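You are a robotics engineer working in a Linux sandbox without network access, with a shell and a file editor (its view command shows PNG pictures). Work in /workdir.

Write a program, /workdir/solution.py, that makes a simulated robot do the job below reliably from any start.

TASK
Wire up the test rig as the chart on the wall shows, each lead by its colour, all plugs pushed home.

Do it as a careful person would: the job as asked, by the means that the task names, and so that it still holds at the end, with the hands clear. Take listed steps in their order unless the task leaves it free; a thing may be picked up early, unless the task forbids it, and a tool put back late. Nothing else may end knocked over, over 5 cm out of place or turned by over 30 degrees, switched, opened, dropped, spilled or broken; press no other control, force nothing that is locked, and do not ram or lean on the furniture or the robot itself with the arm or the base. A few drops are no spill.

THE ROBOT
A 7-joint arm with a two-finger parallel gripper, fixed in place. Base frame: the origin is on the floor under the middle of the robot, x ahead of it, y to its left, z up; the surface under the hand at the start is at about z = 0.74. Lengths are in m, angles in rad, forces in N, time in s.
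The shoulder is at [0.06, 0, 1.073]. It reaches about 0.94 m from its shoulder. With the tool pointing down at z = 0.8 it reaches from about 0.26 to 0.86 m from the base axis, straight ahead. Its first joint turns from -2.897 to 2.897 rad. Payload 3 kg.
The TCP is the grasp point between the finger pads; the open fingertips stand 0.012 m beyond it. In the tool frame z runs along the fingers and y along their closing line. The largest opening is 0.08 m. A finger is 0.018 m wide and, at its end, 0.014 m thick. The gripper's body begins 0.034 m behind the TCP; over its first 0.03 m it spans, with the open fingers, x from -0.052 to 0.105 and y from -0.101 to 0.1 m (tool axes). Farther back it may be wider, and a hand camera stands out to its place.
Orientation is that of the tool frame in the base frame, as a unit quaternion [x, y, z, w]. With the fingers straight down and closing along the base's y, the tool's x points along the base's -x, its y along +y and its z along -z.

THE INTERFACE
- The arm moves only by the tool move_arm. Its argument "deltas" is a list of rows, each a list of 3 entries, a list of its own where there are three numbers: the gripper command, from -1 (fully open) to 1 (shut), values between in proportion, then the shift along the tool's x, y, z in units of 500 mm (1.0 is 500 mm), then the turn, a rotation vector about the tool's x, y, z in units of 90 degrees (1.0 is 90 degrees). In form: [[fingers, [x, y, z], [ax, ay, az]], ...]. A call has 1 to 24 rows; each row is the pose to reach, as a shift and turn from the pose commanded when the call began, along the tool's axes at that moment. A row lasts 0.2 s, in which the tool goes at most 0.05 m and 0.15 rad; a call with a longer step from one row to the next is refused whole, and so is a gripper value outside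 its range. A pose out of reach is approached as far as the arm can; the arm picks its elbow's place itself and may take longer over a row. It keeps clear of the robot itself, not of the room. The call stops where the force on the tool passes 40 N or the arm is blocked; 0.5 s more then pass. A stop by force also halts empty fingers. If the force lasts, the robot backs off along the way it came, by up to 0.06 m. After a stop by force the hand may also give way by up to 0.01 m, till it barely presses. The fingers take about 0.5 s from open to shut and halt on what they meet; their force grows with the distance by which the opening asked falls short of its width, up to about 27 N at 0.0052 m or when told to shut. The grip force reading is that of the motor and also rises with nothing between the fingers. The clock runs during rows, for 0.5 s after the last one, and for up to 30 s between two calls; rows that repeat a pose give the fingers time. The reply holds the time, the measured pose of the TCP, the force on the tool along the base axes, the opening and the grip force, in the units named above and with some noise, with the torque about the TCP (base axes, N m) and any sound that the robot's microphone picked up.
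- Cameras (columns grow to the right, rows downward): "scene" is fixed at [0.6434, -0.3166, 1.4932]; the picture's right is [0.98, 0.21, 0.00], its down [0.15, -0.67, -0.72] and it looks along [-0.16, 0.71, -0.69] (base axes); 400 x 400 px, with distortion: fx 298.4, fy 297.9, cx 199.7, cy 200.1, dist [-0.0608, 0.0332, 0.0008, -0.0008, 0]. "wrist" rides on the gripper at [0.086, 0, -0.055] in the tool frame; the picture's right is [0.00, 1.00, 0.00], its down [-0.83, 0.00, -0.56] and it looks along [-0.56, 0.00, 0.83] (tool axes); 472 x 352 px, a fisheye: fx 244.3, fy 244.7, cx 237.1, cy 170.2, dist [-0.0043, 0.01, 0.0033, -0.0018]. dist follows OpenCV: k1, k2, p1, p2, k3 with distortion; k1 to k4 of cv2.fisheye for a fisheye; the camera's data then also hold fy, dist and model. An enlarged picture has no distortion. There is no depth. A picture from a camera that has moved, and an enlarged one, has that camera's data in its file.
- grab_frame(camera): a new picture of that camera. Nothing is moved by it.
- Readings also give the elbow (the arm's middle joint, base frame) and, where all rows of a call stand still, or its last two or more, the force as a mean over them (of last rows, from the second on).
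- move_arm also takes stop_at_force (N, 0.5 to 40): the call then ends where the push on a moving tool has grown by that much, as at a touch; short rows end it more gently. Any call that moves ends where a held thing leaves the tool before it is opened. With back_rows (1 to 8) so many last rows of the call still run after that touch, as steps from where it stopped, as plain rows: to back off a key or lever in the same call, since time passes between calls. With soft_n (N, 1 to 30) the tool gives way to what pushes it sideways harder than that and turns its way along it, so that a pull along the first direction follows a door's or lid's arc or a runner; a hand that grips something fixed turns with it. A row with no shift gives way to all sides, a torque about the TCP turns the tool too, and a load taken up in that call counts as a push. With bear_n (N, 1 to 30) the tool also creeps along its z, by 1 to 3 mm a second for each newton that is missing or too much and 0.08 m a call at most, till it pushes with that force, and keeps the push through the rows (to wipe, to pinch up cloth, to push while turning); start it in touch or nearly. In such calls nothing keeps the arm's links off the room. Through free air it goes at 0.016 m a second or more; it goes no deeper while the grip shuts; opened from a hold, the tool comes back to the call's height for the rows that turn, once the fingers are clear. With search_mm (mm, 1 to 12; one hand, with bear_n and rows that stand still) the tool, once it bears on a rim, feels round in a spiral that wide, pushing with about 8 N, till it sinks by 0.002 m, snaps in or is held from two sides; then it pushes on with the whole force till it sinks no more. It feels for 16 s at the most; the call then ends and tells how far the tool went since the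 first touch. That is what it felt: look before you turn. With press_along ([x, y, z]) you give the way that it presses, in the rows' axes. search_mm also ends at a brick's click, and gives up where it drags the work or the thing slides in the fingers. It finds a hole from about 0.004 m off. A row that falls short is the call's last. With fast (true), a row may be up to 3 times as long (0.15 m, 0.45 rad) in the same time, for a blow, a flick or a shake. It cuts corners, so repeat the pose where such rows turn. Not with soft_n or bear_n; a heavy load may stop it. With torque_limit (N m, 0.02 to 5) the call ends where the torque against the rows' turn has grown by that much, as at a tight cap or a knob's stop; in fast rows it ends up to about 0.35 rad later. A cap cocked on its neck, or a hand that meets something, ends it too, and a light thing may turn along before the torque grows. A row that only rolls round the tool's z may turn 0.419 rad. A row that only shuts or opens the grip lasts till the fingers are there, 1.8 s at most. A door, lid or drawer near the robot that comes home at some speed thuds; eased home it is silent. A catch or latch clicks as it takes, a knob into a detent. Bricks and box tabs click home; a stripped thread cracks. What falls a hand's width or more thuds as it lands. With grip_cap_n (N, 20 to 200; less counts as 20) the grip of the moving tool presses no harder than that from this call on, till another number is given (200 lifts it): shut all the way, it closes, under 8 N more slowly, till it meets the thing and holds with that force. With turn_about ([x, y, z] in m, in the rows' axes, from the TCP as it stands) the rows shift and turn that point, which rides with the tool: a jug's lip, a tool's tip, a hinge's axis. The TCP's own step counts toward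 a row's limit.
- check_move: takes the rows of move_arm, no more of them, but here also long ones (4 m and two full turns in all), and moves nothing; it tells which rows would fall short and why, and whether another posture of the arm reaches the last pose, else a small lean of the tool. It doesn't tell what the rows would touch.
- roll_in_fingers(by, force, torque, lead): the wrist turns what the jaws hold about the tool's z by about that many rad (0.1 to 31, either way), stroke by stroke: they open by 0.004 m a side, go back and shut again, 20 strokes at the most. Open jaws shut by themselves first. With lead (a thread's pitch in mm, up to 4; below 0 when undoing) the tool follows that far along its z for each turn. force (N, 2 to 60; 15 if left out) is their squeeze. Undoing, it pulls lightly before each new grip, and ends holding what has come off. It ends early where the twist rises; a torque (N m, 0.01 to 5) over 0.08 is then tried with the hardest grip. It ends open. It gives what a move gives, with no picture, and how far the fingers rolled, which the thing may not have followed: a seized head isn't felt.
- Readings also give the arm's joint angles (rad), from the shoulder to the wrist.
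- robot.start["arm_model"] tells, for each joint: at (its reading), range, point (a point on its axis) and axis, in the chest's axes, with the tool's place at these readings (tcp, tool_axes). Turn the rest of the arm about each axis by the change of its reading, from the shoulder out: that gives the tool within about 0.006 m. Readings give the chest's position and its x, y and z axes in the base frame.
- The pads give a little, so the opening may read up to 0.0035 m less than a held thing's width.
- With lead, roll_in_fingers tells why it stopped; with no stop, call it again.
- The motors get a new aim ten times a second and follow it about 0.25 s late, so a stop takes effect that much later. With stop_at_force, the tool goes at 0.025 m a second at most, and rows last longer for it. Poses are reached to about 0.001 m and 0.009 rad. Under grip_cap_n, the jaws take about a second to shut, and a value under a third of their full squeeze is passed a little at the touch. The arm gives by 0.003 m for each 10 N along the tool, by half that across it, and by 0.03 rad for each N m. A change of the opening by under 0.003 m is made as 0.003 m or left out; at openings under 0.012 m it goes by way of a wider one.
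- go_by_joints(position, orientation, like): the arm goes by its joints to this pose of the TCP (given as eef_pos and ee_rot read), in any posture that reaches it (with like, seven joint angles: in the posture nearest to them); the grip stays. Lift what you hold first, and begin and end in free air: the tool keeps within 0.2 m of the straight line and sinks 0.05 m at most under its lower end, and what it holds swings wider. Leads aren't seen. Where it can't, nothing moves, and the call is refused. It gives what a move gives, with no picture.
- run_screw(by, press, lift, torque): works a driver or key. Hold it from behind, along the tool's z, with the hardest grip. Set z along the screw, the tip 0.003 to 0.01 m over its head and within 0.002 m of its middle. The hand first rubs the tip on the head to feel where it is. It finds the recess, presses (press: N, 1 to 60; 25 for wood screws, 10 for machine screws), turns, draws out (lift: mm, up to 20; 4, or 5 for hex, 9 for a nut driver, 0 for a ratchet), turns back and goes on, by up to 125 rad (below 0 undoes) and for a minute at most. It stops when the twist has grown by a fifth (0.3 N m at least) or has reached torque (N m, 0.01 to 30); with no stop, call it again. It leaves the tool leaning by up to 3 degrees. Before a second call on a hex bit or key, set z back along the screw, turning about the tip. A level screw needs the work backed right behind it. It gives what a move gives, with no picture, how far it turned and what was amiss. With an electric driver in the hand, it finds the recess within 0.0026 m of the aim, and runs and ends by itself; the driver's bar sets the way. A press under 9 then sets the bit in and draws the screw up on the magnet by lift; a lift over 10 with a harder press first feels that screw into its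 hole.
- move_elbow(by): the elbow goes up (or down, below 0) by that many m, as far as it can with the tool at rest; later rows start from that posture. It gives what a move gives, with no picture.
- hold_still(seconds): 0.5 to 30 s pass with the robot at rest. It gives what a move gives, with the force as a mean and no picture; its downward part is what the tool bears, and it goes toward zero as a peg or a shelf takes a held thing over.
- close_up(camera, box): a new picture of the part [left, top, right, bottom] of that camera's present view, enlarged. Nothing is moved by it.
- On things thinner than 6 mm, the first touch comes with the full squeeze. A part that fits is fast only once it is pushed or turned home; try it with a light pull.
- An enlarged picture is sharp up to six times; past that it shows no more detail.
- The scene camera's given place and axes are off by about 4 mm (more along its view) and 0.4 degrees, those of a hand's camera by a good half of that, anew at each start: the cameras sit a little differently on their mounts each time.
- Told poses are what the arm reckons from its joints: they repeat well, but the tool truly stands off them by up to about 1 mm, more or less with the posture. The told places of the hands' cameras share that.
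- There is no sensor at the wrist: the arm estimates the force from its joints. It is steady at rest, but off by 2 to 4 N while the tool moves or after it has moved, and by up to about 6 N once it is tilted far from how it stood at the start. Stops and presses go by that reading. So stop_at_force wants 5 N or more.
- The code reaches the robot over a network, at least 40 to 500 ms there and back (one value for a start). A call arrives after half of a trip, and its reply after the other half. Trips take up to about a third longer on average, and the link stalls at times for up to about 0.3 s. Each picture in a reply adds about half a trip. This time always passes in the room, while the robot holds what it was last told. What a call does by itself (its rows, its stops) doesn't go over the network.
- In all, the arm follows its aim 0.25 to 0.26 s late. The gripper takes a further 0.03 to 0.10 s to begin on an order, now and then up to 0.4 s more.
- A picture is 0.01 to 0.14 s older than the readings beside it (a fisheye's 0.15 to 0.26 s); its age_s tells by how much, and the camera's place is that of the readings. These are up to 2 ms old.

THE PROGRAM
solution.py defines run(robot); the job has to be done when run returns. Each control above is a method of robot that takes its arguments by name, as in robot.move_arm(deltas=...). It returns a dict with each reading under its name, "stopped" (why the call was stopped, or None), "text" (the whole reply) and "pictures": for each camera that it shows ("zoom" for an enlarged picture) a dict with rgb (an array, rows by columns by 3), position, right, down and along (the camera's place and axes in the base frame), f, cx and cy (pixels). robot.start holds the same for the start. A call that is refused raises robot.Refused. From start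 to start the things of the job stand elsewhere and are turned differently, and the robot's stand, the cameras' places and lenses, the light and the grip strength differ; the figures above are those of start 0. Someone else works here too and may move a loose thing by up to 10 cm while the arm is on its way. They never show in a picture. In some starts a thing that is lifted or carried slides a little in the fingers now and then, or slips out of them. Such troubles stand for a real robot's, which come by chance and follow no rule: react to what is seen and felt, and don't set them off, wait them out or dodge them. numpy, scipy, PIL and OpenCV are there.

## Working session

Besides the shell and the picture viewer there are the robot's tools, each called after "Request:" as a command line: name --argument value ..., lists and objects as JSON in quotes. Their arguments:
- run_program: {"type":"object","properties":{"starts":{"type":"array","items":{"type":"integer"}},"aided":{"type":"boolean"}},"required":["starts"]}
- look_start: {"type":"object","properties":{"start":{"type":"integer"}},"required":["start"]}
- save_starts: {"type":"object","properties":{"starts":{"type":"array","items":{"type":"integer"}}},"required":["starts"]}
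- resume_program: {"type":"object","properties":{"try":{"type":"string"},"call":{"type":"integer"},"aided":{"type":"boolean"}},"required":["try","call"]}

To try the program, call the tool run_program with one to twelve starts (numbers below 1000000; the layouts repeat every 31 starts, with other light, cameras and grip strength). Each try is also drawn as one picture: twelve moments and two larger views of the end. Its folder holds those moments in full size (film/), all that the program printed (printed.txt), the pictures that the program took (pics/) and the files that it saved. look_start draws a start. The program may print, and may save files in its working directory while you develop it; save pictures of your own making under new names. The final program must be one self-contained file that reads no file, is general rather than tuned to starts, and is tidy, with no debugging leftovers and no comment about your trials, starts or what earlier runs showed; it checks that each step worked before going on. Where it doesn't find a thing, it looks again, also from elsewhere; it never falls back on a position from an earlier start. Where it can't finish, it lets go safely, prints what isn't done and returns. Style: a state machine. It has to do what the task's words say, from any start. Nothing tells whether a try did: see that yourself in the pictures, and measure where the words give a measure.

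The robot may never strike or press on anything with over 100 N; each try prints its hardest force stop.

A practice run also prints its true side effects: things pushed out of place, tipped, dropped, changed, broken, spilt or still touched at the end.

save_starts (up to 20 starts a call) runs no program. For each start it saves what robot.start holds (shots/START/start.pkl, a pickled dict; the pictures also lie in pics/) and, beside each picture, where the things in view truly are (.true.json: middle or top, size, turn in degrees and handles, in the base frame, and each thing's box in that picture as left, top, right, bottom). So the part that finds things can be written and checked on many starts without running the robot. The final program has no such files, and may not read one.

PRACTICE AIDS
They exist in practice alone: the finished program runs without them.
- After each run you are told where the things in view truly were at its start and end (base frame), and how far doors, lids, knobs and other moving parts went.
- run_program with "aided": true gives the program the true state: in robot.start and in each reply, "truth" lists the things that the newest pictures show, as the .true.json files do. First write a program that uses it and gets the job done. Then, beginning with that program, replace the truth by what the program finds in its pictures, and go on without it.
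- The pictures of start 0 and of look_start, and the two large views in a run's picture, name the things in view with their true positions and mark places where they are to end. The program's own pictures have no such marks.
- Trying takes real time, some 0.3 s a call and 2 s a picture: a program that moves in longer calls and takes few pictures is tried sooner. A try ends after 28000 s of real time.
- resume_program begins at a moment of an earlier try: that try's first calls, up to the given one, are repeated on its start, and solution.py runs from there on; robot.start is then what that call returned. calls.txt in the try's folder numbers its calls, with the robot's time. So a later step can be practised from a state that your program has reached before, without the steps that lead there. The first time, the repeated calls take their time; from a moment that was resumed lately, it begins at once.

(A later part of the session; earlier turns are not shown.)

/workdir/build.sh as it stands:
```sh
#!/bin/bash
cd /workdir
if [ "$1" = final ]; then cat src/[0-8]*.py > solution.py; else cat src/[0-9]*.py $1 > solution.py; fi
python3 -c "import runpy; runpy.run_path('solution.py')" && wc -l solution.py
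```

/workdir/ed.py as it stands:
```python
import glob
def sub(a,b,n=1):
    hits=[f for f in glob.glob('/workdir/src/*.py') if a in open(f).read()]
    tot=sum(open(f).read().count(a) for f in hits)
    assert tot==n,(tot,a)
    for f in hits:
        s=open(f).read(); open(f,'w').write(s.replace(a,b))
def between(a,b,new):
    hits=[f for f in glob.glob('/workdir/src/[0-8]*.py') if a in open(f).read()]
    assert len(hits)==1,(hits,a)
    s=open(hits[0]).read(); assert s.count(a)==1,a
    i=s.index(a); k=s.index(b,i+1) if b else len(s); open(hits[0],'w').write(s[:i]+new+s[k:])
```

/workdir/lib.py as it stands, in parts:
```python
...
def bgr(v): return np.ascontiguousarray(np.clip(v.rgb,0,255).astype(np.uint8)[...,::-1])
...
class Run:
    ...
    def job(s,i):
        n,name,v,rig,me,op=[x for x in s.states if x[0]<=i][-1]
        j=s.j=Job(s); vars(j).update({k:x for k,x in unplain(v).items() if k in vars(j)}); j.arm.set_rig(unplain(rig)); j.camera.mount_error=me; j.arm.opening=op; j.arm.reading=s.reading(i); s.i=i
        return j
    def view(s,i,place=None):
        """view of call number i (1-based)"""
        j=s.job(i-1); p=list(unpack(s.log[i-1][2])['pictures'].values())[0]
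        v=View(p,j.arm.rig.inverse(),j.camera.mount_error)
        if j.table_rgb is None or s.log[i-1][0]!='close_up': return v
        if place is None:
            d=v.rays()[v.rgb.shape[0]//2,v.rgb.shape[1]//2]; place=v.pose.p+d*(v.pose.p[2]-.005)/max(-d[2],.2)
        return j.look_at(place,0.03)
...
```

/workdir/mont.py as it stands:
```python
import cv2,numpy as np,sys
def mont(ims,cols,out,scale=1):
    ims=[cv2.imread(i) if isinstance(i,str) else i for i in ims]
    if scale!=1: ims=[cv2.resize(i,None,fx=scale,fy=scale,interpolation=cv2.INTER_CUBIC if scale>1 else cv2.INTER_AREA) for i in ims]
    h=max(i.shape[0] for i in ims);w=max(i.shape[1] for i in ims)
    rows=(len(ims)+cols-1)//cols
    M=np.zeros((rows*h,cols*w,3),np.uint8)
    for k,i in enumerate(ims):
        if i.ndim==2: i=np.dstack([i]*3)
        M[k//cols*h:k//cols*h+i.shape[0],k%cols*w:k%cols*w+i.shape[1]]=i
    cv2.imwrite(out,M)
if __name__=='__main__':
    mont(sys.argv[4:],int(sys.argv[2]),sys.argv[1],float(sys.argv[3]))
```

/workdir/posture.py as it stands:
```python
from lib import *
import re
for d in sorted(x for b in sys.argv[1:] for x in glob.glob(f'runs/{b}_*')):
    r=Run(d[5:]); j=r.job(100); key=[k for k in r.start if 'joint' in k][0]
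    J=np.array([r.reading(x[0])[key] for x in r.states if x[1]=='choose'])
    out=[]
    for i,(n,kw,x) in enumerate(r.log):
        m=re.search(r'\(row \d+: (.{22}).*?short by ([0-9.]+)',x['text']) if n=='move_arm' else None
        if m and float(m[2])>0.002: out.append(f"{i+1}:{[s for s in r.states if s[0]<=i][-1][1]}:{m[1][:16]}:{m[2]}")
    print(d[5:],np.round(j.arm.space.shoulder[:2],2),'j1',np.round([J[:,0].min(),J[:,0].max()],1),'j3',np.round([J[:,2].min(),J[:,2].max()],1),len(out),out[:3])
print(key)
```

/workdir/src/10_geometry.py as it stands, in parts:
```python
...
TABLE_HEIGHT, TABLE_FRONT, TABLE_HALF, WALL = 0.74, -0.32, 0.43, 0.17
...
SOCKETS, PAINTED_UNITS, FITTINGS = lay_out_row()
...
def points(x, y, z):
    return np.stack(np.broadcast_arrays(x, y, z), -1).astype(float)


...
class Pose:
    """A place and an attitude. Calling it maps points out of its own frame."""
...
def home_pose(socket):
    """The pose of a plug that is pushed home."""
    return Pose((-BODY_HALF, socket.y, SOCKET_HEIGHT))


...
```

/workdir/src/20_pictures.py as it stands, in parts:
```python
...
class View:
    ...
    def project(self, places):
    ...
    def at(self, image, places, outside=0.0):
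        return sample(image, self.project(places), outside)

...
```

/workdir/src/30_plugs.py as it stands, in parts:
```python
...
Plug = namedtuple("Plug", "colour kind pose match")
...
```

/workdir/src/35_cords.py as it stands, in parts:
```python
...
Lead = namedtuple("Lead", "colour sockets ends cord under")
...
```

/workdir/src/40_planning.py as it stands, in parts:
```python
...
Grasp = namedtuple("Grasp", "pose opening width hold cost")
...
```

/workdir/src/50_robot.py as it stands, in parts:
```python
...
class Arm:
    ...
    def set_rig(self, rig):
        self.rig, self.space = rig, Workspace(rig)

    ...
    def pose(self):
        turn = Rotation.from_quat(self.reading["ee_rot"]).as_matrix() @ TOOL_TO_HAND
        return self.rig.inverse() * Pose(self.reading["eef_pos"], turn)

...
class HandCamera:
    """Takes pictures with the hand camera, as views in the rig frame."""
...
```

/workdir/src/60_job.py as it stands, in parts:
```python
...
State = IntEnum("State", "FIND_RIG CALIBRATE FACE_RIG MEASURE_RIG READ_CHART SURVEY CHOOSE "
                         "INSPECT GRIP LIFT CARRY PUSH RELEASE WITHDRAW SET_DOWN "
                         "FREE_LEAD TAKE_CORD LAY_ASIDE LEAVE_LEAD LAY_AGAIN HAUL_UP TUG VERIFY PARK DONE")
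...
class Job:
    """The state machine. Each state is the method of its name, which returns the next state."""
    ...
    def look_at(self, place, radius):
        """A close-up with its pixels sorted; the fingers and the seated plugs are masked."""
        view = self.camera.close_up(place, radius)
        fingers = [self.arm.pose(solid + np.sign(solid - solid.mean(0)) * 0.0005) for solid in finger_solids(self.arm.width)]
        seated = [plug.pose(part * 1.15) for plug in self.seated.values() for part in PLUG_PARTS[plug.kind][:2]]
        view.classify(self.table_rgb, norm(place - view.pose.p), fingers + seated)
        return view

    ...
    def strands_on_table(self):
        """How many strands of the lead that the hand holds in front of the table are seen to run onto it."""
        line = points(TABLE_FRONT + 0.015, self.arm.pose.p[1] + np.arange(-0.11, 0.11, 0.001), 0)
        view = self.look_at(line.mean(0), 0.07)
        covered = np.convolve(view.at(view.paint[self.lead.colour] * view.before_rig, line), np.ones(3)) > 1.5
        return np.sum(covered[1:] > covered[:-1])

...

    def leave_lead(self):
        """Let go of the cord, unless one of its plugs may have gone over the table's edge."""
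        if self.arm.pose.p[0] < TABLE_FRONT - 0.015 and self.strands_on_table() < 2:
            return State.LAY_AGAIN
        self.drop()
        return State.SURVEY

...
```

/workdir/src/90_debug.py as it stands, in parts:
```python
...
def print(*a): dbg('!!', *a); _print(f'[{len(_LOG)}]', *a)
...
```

Request:
run_program --starts '[208,239,30,35]'

```text
start 208: the program ran to its end; ended at 854 s after 563 calls; force stops 0; side effects: none; picture: runs/034_start208/film.png
truly, at the start (base frame, m): green lead middle [0.284, 0.513, 0.742]; green plug middle [0.295, 0.62, 0.745], turned -20.0 degrees; green plug middle [0.344, 0.602, 0.745], turned -20.0 degrees; purple lead middle [0.356, 0.358, 0.743]; purple plug middle [0.369, 0.465, 0.745], turned -20.0 degrees; purple plug middle [0.413, 0.447, 0.746], turned -18.0 degrees; orange lead middle [0.412, 0.362, 0.743]; orange plug middle [0.476, 0.447, 0.745], turned -51.0 degrees; orange plug middle [0.509, 0.407, 0.745], turned -52.0 degrees; red lead middle [0.469, 0.378, 0.744]; red plug middle [0.555, 0.432, 0.745], turned -69.0 degrees; red plug middle [0.574, 0.384, 0.745], turned -68.0 degrees; yellow lead middle [0.516, 0.18, 0.742]; yellow plug middle [0.574, 0.27, 0.745], turned -47.0 degrees; yellow plug middle [0.61, 0.232, 0.745], turned -47.0 degrees; blue lead middle [0.552, 0.079, 0.742]
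truly, at the end (base frame, m): green lead middle [0.423, 0.445, 0.751]; green plug middle [0.444, 0.564, 0.763], turned -45.0 degrees; green plug middle [0.543, 0.465, 0.763], turned -45.0 degrees; purple lead middle [0.322, 0.54, 0.752]; purple plug middle [0.37, 0.637, 0.763], turned -45.0 degrees; purple plug middle [0.416, 0.592, 0.763], turned -45.0 degrees; orange lead middle [0.578, 0.289, 0.753]; orange plug middle [0.599, 0.408, 0.763], turned -45.0 degrees; orange plug middle [0.695, 0.312, 0.763], turned -45.0 degrees; red lead middle [0.457, 0.411, 0.752]; red plug middle [0.493, 0.514, 0.763], turned -45.0 degrees; red plug middle [0.571, 0.436, 0.763], turned -45.0 degrees; yellow lead middle [0.614, 0.25, 0.751]; yellow plug middle [0.647, 0.36, 0.763], turned -45.0 degrees; yellow plug middle [0.723, 0.283, 0.763], turned -45.0 degrees; blue lead middle [0.764, 0.1, 0.753]
[91] purple lead: the fingers can't get at the plug
[563] All plugs are home.
t=854 real=1320 cpu=64 calls=563

start 239: the program ran to its end; ended at 793 s after 543 calls; force stops 0; side effects: none; picture: runs/034_start239/film.png
truly, at the start (base frame, m): green lead middle [0.284, 0.513, 0.742]; green plug middle [0.295, 0.62, 0.745], turned -20.0 degrees; green plug middle [0.344, 0.602, 0.745], turned -20.0 degrees; purple lead middle [0.356, 0.358, 0.743]; purple plug middle [0.369, 0.465, 0.745], turned -20.0 degrees; purple plug middle [0.413, 0.447, 0.746], turned -18.0 degrees; orange lead middle [0.412, 0.362, 0.743]; orange plug middle [0.476, 0.447, 0.745], turned -51.0 degrees; orange plug middle [0.509, 0.407, 0.745], turned -52.0 degrees; red lead middle [0.469, 0.378, 0.744]; red plug middle [0.555, 0.432, 0.745], turned -69.0 degrees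; red plug middle [0.574, 0.384, 0.745], turned -68.0 degrees; yellow lead middle [0.516, 0.18, 0.742]; yellow plug middle [0.574, 0.27, 0.745], turned -47.0 degrees; yellow plug middle [0.61, 0.232, 0.745], turned -47.0 degrees; blue lead middle [0.552, 0.079, 0.742]
truly, at the end (base frame, m): green lead middle [0.423, 0.445, 0.751]; green plug middle [0.444, 0.564, 0.763], turned -45.0 degrees; green plug middle [0.543, 0.465, 0.763], turned -45.0 degrees; purple lead middle [0.321, 0.541, 0.753]; purple plug middle [0.37, 0.638, 0.763], turned -44.0 degrees; purple plug middle [0.416, 0.592, 0.763], turned -45.0 degrees; orange lead middle [0.577, 0.29, 0.753]; orange plug middle [0.599, 0.408, 0.763], turned -45.0 degrees; orange plug middle [0.695, 0.312, 0.763], turned -45.0 degrees; red lead middle [0.456, 0.412, 0.752]; red plug middle [0.493, 0.514, 0.763], turned -45.0 degrees; red plug middle [0.57, 0.436, 0.763], turned -45.0 degrees; yellow lead middle [0.615, 0.25, 0.751]; yellow plug middle [0.647, 0.36, 0.763], turned -45.0 degrees; yellow plug middle [0.723, 0.283, 0.763], turned -45.0 degrees; blue lead middle [0.764, 0.1, 0.753]
[36] unwind [-0.63, -0.576, 1.058] [0.663, -0.278, -0.152] None
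[543] All plugs are home.
t=793 real=1206 cpu=62 calls=543

start 30: the program ran to its end; ended at 853 s after 493 calls; force stops 0; side effects: none; picture: runs/034_start30/film.png
truly, at the start (base frame, m): green lead middle [0.241, 0.67, 0.742]; green plug middle [0.33, 0.731, 0.745], turned -70.0 degrees; green plug middle [0.348, 0.682, 0.745], turned -70.0 degrees; purple lead middle [0.346, 0.469, 0.742]; purple plug middle [0.336, 0.576, 0.745], turned -9.0 degrees; purple plug middle [0.388, 0.568, 0.745], turned -9.0 degrees; orange lead middle [0.437, 0.425, 0.742]; orange plug middle [0.433, 0.532, 0.745], turned -12.0 degrees; orange plug middle [0.484, 0.521, 0.745], turned -12.0 degrees; red lead middle [0.475, 0.316, 0.742]; red plug middle [0.481, 0.423, 0.745], turned -17.0 degrees; red plug middle [0.53, 0.408, 0.745], turned -17.0 degrees; yellow lead middle [0.532, 0.378, 0.744]; yellow plug middle [0.574, 0.477, 0.745], turned -66.0 degrees; yellow plug middle [0.595, 0.43, 0.745], turned -66.0 degrees; blue lead middle [0.57, 0.174, 0.742]
truly, at the end (base frame, m): green lead middle [0.388, 0.55, 0.753]; green plug middle [0.409, 0.67, 0.763], turned -45.0 degrees; green plug middle [0.507, 0.571, 0.763], turned -45.0 degrees; purple lead middle [0.284, 0.649, 0.752]; purple plug middle [0.335, 0.744, 0.763], turned -45.0 degrees; purple plug middle [0.38, 0.698, 0.763], turned -45.0 degrees; orange lead middle [0.541, 0.397, 0.752]; orange plug middle [0.563, 0.514, 0.763], turned -45.0 degrees; orange plug middle [0.66, 0.418, 0.763], turned -45.0 degrees; red lead middle [0.425, 0.51, 0.751]; red plug middle [0.457, 0.62, 0.763], turned -45.0 degrees; red plug middle [0.535, 0.542, 0.763], turned -45.0 degrees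; yellow lead middle [0.608, 0.345, 0.752]; yellow plug middle [0.612, 0.466, 0.763], turned -45.0 degrees; yellow plug middle [0.688, 0.389, 0.763], turned -45.0 degrees; blue lead middle [0.728, 0.207, 0.753]
[493] All plugs are home.
t=853 real=1116 cpu=53 calls=493

start 35: the program ran to its end; ended at 798 s after 572 calls; force stops 0; side effects: none; picture: runs/034_start35/film.png
truly, at the start (base frame, m): green lead middle [0.17, 0.736, 0.742]; green plug middle [0.267, 0.782, 0.745], turned -79.0 degrees; green plug middle [0.277, 0.731, 0.745], turned -79.0 degrees; purple lead middle [0.281, 0.52, 0.742]; purple plug middle [0.337, 0.611, 0.745], turned -46.0 degrees; purple plug middle [0.373, 0.574, 0.745], turned -46.0 degrees; orange lead middle [0.379, 0.417, 0.742]; orange plug middle [0.386, 0.523, 0.745], turned -18.0 degrees; orange plug middle [0.436, 0.507, 0.745], turned -18.0 degrees; red lead middle [0.426, 0.491, 0.747]; red plug middle [0.524, 0.52, 0.745], turned -82.0 degrees; red plug middle [0.531, 0.468, 0.745], turned -82.0 degrees; yellow lead middle [0.477, 0.32, 0.743]; yellow plug middle [0.546, 0.402, 0.745], turned -55.0 degrees; yellow plug middle [0.578, 0.356, 0.746], turned -55.0 degrees; blue lead middle [0.57, 0.327, 0.742]
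truly, at the end (base frame, m): green lead middle [0.352, 0.586, 0.753]; green plug middle [0.373, 0.705, 0.763], turned -45.0 degrees; green plug middle [0.472, 0.607, 0.763], turned -45.0 degrees; purple lead middle [0.248, 0.684, 0.751]; purple plug middle [0.3, 0.779, 0.763], turned -45.0 degrees; purple plug middle [0.345, 0.734, 0.763], turned -45.0 degrees; orange lead middle [0.507, 0.431, 0.753]; orange plug middle [0.528, 0.549, 0.763], turned -45.0 degrees; orange plug middle [0.624, 0.453, 0.763], turned -45.0 degrees; red lead middle [0.385, 0.551, 0.752]; red plug middle [0.422, 0.656, 0.763], turned -45.0 degrees; red plug middle [0.5, 0.578, 0.763], turned -45.0 degrees; yellow lead middle [0.543, 0.392, 0.751]; yellow plug middle [0.576, 0.501, 0.763], turned -45.0 degrees; yellow plug middle [0.653, 0.425, 0.763], turned -45.0 degrees; blue lead middle [0.693, 0.242, 0.753]
[55] red lead: the fingers can't get at the cord's middle
[572] All plugs are home.
t=798 real=1236 cpu=61 calls=572
```

```bash
cd /workdir; grep "strands" runs/034_*/debug.txt | sed 's/runs.034_start//; s/.debug.txt: *strands//' | tr '\n' ';'; python3 posture.py 034; cat > strands.py <<'E'
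from lib import *
ims=[]
for d in sorted(glob.glob(f'runs/{sys.argv[1]}_*')):
    r=Run(d[5:])
    for k,s in enumerate(r.states):
        if s[1]=='leave_lead' and r.log[s[0]][0]=='close_up':
            j=r.job(s[0]); n=j.strands_on_table(); j=r.job(s[0])
            if len(sys.argv)>2 and n==2: continue
            line=points(TABLE_FRONT + 0.015, j.arm.pose.p[1] + np.arange(-0.11, 0.11, 0.001), 0)
            v=j.look_at(line.mean(0),0.07); im=bgr(v); val=v.at(v.paint[j.lead.colour]*v.before_rig,line)
            for p,a in zip(v.project(line),val):
                if np.all(np.abs(p)<2000): cv2.circle(im,(int(p[0]),int(p[1])),3 if a>.5 else 1,(255,0,255) if a>.5 else (255,255,0),-1)
            im=cv2.resize(im,(260,260),interpolation=cv2.INTER_AREA); cv2.putText(im,f'{d[14:]} {s[0]+1} n={n}',(4,18),0,.55,(255,255,255),2); ims.append(im)
mont(ims,min(6,len(ims)),'v/a.png')
E
rm -f v/a.png; python3 strands.py 034
```

```text
208 green 48 2;208 green 153 2;208 red 272 2;208 orange 346 2;208 red 423 2;239 green 48 2;239 green 126 2;239 green 144 2;239 red 162 2;239 blue 178 2;239 orange 252 2;30 purple 48 2;30 red 119 2;30 blue 247 2;30 green 265 2;35 purple 46 2;35 yellow 86 2;35 white 103 1;35 white 113 1;35 white 123 1;35 blue 203 2;35 red 271 2;35 green 439 2;034_start208 [-0.68  0.12] j1 [-0.2  0.5] j3 [0.1 1. ] 0 []
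034_start239 [-0.68  0.12] j1 [0.1 0.7] j3 [-0.1  0.6] 0 []
034_start30 [-0.73  0.02] j1 [0.3 0.7] j3 [0.1 0.6] 0 []
034_start35 [-0.73 -0.03] j1 [0.3 0.8] j3 [0.  0.6] 0 []
joint angles
```

View /workdir/v/a.png

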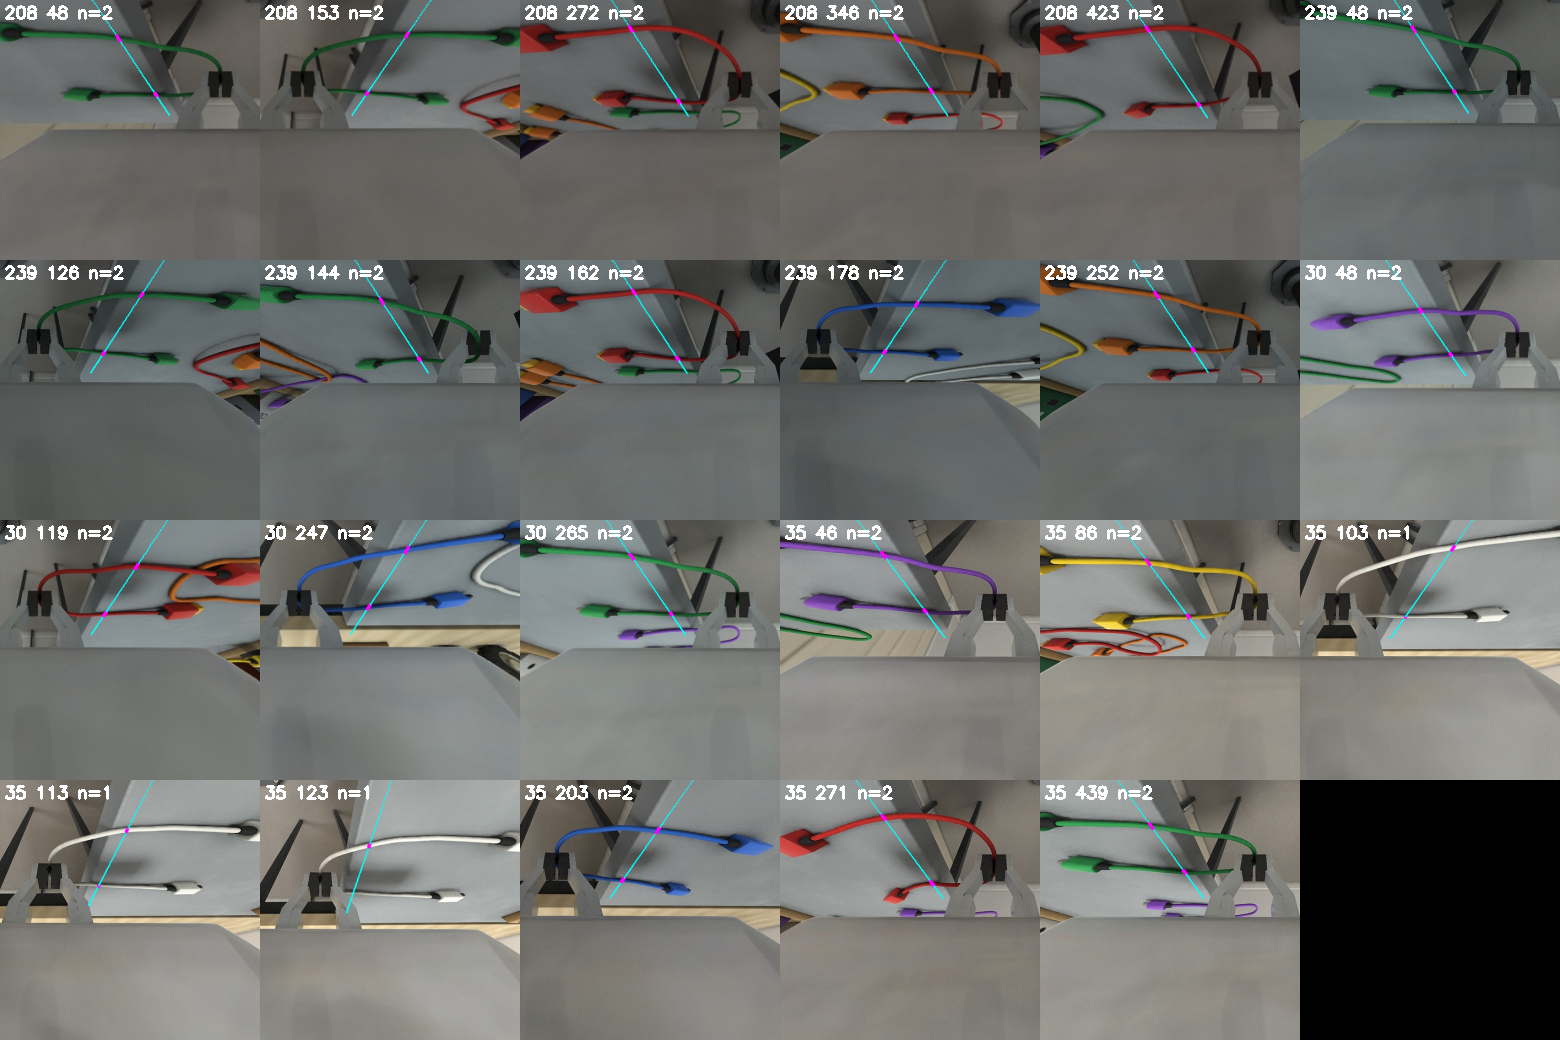

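```bash
cd /workdir && python3 - <<'E'
from lib import *
for d in sorted(glob.glob('runs/034_*')):
    r=Run(d[5:])
    for k,s in enumerate(r.states):
        if s[1]=='leave_lead' and r.log[s[0]][0]=='close_up':
            j=r.job(s[0]); h=j.arm.pose.p
            v=j.look_at(np.array([TABLE_FRONT+.015,h[1],0]),0.07); out=[]
            for dx in (0.08,0.09,0.1):
                line=points(h[0]+dx, h[1] + np.arange(-0.11, 0.11, 0.001), 0)
                o=[]
                for c in {'white',j.lead.colour}:
                    val=np.convolve(v.at(v.paint[c]*v.before_rig,line),np.ones(3))
                    n,lab=cv2.connectedComponents((val>0.15).astype(np.uint8)[None]); o.append(c[0]+str([round(float(val[lab[0]==i].max()),1) for i in range(1,n)]))
                out.append(''.join(sorted(o)))
            print(d[14:],s[0]+1,round(h[0],3),*out)
E
```

```text
208 48 -0.39 g[3.0, 3.0]w[] g[3.0, 3.0]w[] g[3.0, 3.0]w[]
208 153 -0.39 g[3.0, 3.0]w[] g[3.0, 3.0]w[] g[3.0, 3.0]w[]
208 272 -0.389 r[3.0, 3.0]w[] r[3.0, 3.0]w[0.4] r[3.0, 3.0]w[0.7]
208 346 -0.39 o[3.0, 3.0]w[] o[3.0, 3.0]w[] o[3.0, 3.0]w[0.5]
208 423 -0.39 r[3.0, 3.0]w[] r[3.0, 3.0]w[] r[3.0, 3.0]w[]
239 48 -0.39 g[3.0, 3.0]w[] g[3.0, 3.0]w[] g[3.0, 3.0]w[]
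239 126 -0.391 g[3.0, 3.0]w[] g[3.0, 3.0]w[] g[3.0, 3.0]w[]
239 144 -0.391 g[3.0, 3.0]w[] g[3.0, 3.0]w[] g[3.0, 3.0]w[]
239 162 -0.391 r[3.0, 3.0]w[0.2] r[3.0, 3.0]w[0.3] r[3.0, 3.0]w[0.6]
239 178 -0.391 b[3.0, 3.0]w[] b[3.0, 3.0]w[] b[3.0, 3.0]w[0.3]
239 252 -0.391 o[3.0, 3.0]w[] o[3.0, 3.0]w[] o[3.0, 3.0, 0.2]w[0.4]
30 48 -0.39 p[3.0, 3.0]w[] p[3.0, 3.0]w[] p[3.0, 3.0]w[]
30 119 -0.39 r[3.0, 3.0]w[] r[3.0, 3.0]w[] r[3.0, 3.0]w[]
30 247 -0.39 b[3.0, 3.0]w[2.3] b[3.0, 3.0]w[2.4] b[3.0, 3.0]w[1.9]
30 265 -0.39 g[3.0, 3.0]w[] g[3.0, 3.0]w[0.4] g[3.0, 3.0]w[0.8]
35 46 -0.389 p[3.0, 3.0]w[1.6] p[3.0, 3.0]w[0.5, 2.7] p[3.0, 3.0]w[1.8, 2.2]
35 86 -0.39 w[]y[3.0, 3.0] w[]y[3.0, 3.0] w[]y[3.0, 3.0]
35 103 -0.389 w[0.7, 3.0] w[2.4, 3.0] w[2.5, 3.0]
35 113 -0.37 w[2.5, 3.0] w[2.9, 2.9] w[2.6, 3.0]
35 123 -0.35 w[2.6, 3.0] w[2.4, 2.7] w[2.6, 3.0]
35 203 -0.39 b[3.0, 3.0]w[] b[3.0, 3.0]w[0.2] b[3.0, 3.0]w[0.2]
35 271 -0.391 r[3.0, 3.0]w[] r[3.0, 3.0]w[] r[3.0, 3.0]w[0.5]
35 439 -0.39 g[3.0, 3.0]w[] g[3.0, 3.0]w[] g[3.0, 3.0]w[]
```

```bash
cd /workdir && python3 - <<'E'
from ed import *
between("        line = points(TABLE_FRONT + 0.015","        covered = np.conv",'''        x, y, _ = self.arm.pose.p
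        view = self.look_at(np.array([x + 0.085, y, 0]), 0.07)
        line = points(x + 0.095, np.arange(*np.clip((y - 0.11, y + 0.11), 0.01 - TABLE_HALF, TABLE_HALF - 0.01), 0.001), 0)
''')
sub("np.ones(3)) > 1.5","np.ones(3)) > 1.7")
E
sed -i 's/line=points(TABLE_FRONT + 0.015,/line=points(j.arm.pose.p[0]+.095,/' strands.py; python3 - <<'E'
from lib import *
for d in sorted(glob.glob('runs/034_*')):
    r=Run(d[5:])
    for k,s in enumerate(r.states):
        if s[1]=='leave_lead' and r.log[s[0]][0]=='close_up':
            j=r.job(s[0]); a=j.strands_on_table(); j=r.job(s[0]); c=j.lead.colour; j.lead=j.lead._replace(colour='white'); print(d[14:],s[0]+1,c,round(j.arm.pose.p[1],2),a,j.strands_on_table(),end='; ')
E
cat > exp/res.py <<'E'

def prepare(job):
    job.arm.set_rig(Pose(RIG_P, np.array(RIG_R)))
    job.camera.mount_error=np.array(ME); job.table_rgb=np.float32(RGB)
    job.wiring=dict(zip(SOCKETS,WIR))
    job.seated={s:Plug(c,s.kind,home_pose(s),np.inf) for s,c in job.wiring.items() if c in ('purple','green','red','yellow')}
    job.lead=Lead('orange',[SOCKETS[6],SOCKETS[8]],[],None,set()); job.leads=[job.lead]
    job.grasp=Grasp(Pose(),0.014,0.004,Pose(),1); job.arm.opening=0
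    Job.find_rig=lambda s: State.LEAVE_LEAD
_init=HandCamera.__init__
def _i(s,robot,arm):
    robot.start=dict(robot.start,pictures=robot.grab_frame(camera='wrist')['pictures']); _init(s,robot,arm)
HandCamera.__init__=_i
E
python3 - <<'E'
from lib import *
j=Run('034_start208').job(100)
open('exp/res.py','a').write(f"RIG_P={j.arm.rig.p.tolist()}; RIG_R={j.arm.rig.R.tolist()}; ME={list(map(float,j.camera.mount_error))}; RGB={list(map(float,j.table_rgb))}; WIR={[j.wiring[s] for s in SOCKETS]}\n")
E
./build.sh exp/res.py
```

```text
208 48 green 0.29 2 0; 208 153 green 0.17 2 0; 208 272 red 0.04 2 0; 208 346 orange -0.11 2 0; 208 423 red 0.12 2 0; 239 48 green 0.29 2 0; 239 126 green 0.17 2 0; 239 144 green 0.17 2 0; 239 162 red 0.04 2 0; 239 178 blue -0.29 2 0; 239 252 orange -0.11 2 0; 30 48 purple 0.28 2 0; 30 119 red 0.12 2 0; 30 247 blue -0.35 2 0; 30 265 green 0.17 2 0; 35 46 purple 0.35 2 0; 35 86 yellow -0.09 2 0; 35 103 white -0.26 2 2; 35 113 white -0.26 2 2; 35 123 white -0.26 2 2; 35 203 blue -0.28 2 0; 35 271 red 0.13 2 0; 35 439 green 0.17 2 0; 1780 solution.py
```

Request:
resume_program --try "033_start208" --call 374

```text
start 208: the program ran to its end; ended at 921 s after 204 calls; force stops 0; side effects: none; picture: runs/035_start208/film.png
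truly, at the start (base frame, m): green lead middle [0.284, 0.513, 0.742]; green plug middle [0.295, 0.62, 0.745], turned -20.0 degrees; green plug middle [0.344, 0.602, 0.745], turned -20.0 degrees; purple lead middle [0.356, 0.358, 0.743]; purple plug middle [0.369, 0.465, 0.745], turned -20.0 degrees; purple plug middle [0.413, 0.447, 0.746], turned -18.0 degrees; orange lead middle [0.412, 0.362, 0.743]; orange plug middle [0.476, 0.447, 0.745], turned -51.0 degrees; orange plug middle [0.509, 0.407, 0.745], turned -52.0 degrees; red lead middle [0.469, 0.378, 0.744]; red plug middle [0.555, 0.432, 0.745], turned -69.0 degrees; red plug middle [0.574, 0.384, 0.745], turned -68.0 degrees; yellow lead middle [0.516, 0.18, 0.742]; yellow plug middle [0.574, 0.27, 0.745], turned -47.0 degrees; yellow plug middle [0.61, 0.232, 0.745], turned -47.0 degrees; blue lead middle [0.552, 0.079, 0.742]
truly, at the end (base frame, m): green lead middle [0.423, 0.444, 0.752]; green plug middle [0.444, 0.564, 0.763], turned -45.0 degrees; green plug middle [0.543, 0.465, 0.763], turned -45.0 degrees; purple lead middle [0.321, 0.541, 0.752]; purple plug middle [0.37, 0.637, 0.763], turned -44.0 degrees; purple plug middle [0.416, 0.592, 0.763], turned -45.0 degrees; orange lead middle [0.574, 0.293, 0.754]; orange plug middle [0.599, 0.408, 0.763], turned -45.0 degrees; orange plug middle [0.695, 0.312, 0.763], turned -45.0 degrees; red lead middle [0.457, 0.411, 0.752]; red plug middle [0.493, 0.514, 0.763], turned -45.0 degrees; red plug middle [0.571, 0.436, 0.763], turned -45.0 degrees; yellow lead middle [0.614, 0.25, 0.751]; yellow plug middle [0.647, 0.36, 0.763], turned -45.0 degrees; yellow plug middle [0.723, 0.283, 0.763], turned -45.0 degrees; blue lead middle [0.764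, 0.1, 0.752]
[204] All plugs are home.
t=921 real=455 cpu=16 calls=204
```

```bash
cd /workdir; grep "strands\|lay_again" runs/035_start208/debug.txt; cp -r src old/src_036; ./build.sh final; grep -c "dbg\|pickle" solution.py; awk 'length>130{print FILENAME": "FNR": "length}' solution.py
```

```text
   strands orange 2 1
[3] t=627 lay_again
   strands orange 12 2
1683 solution.py
0
solution.py: 1300: 133
```

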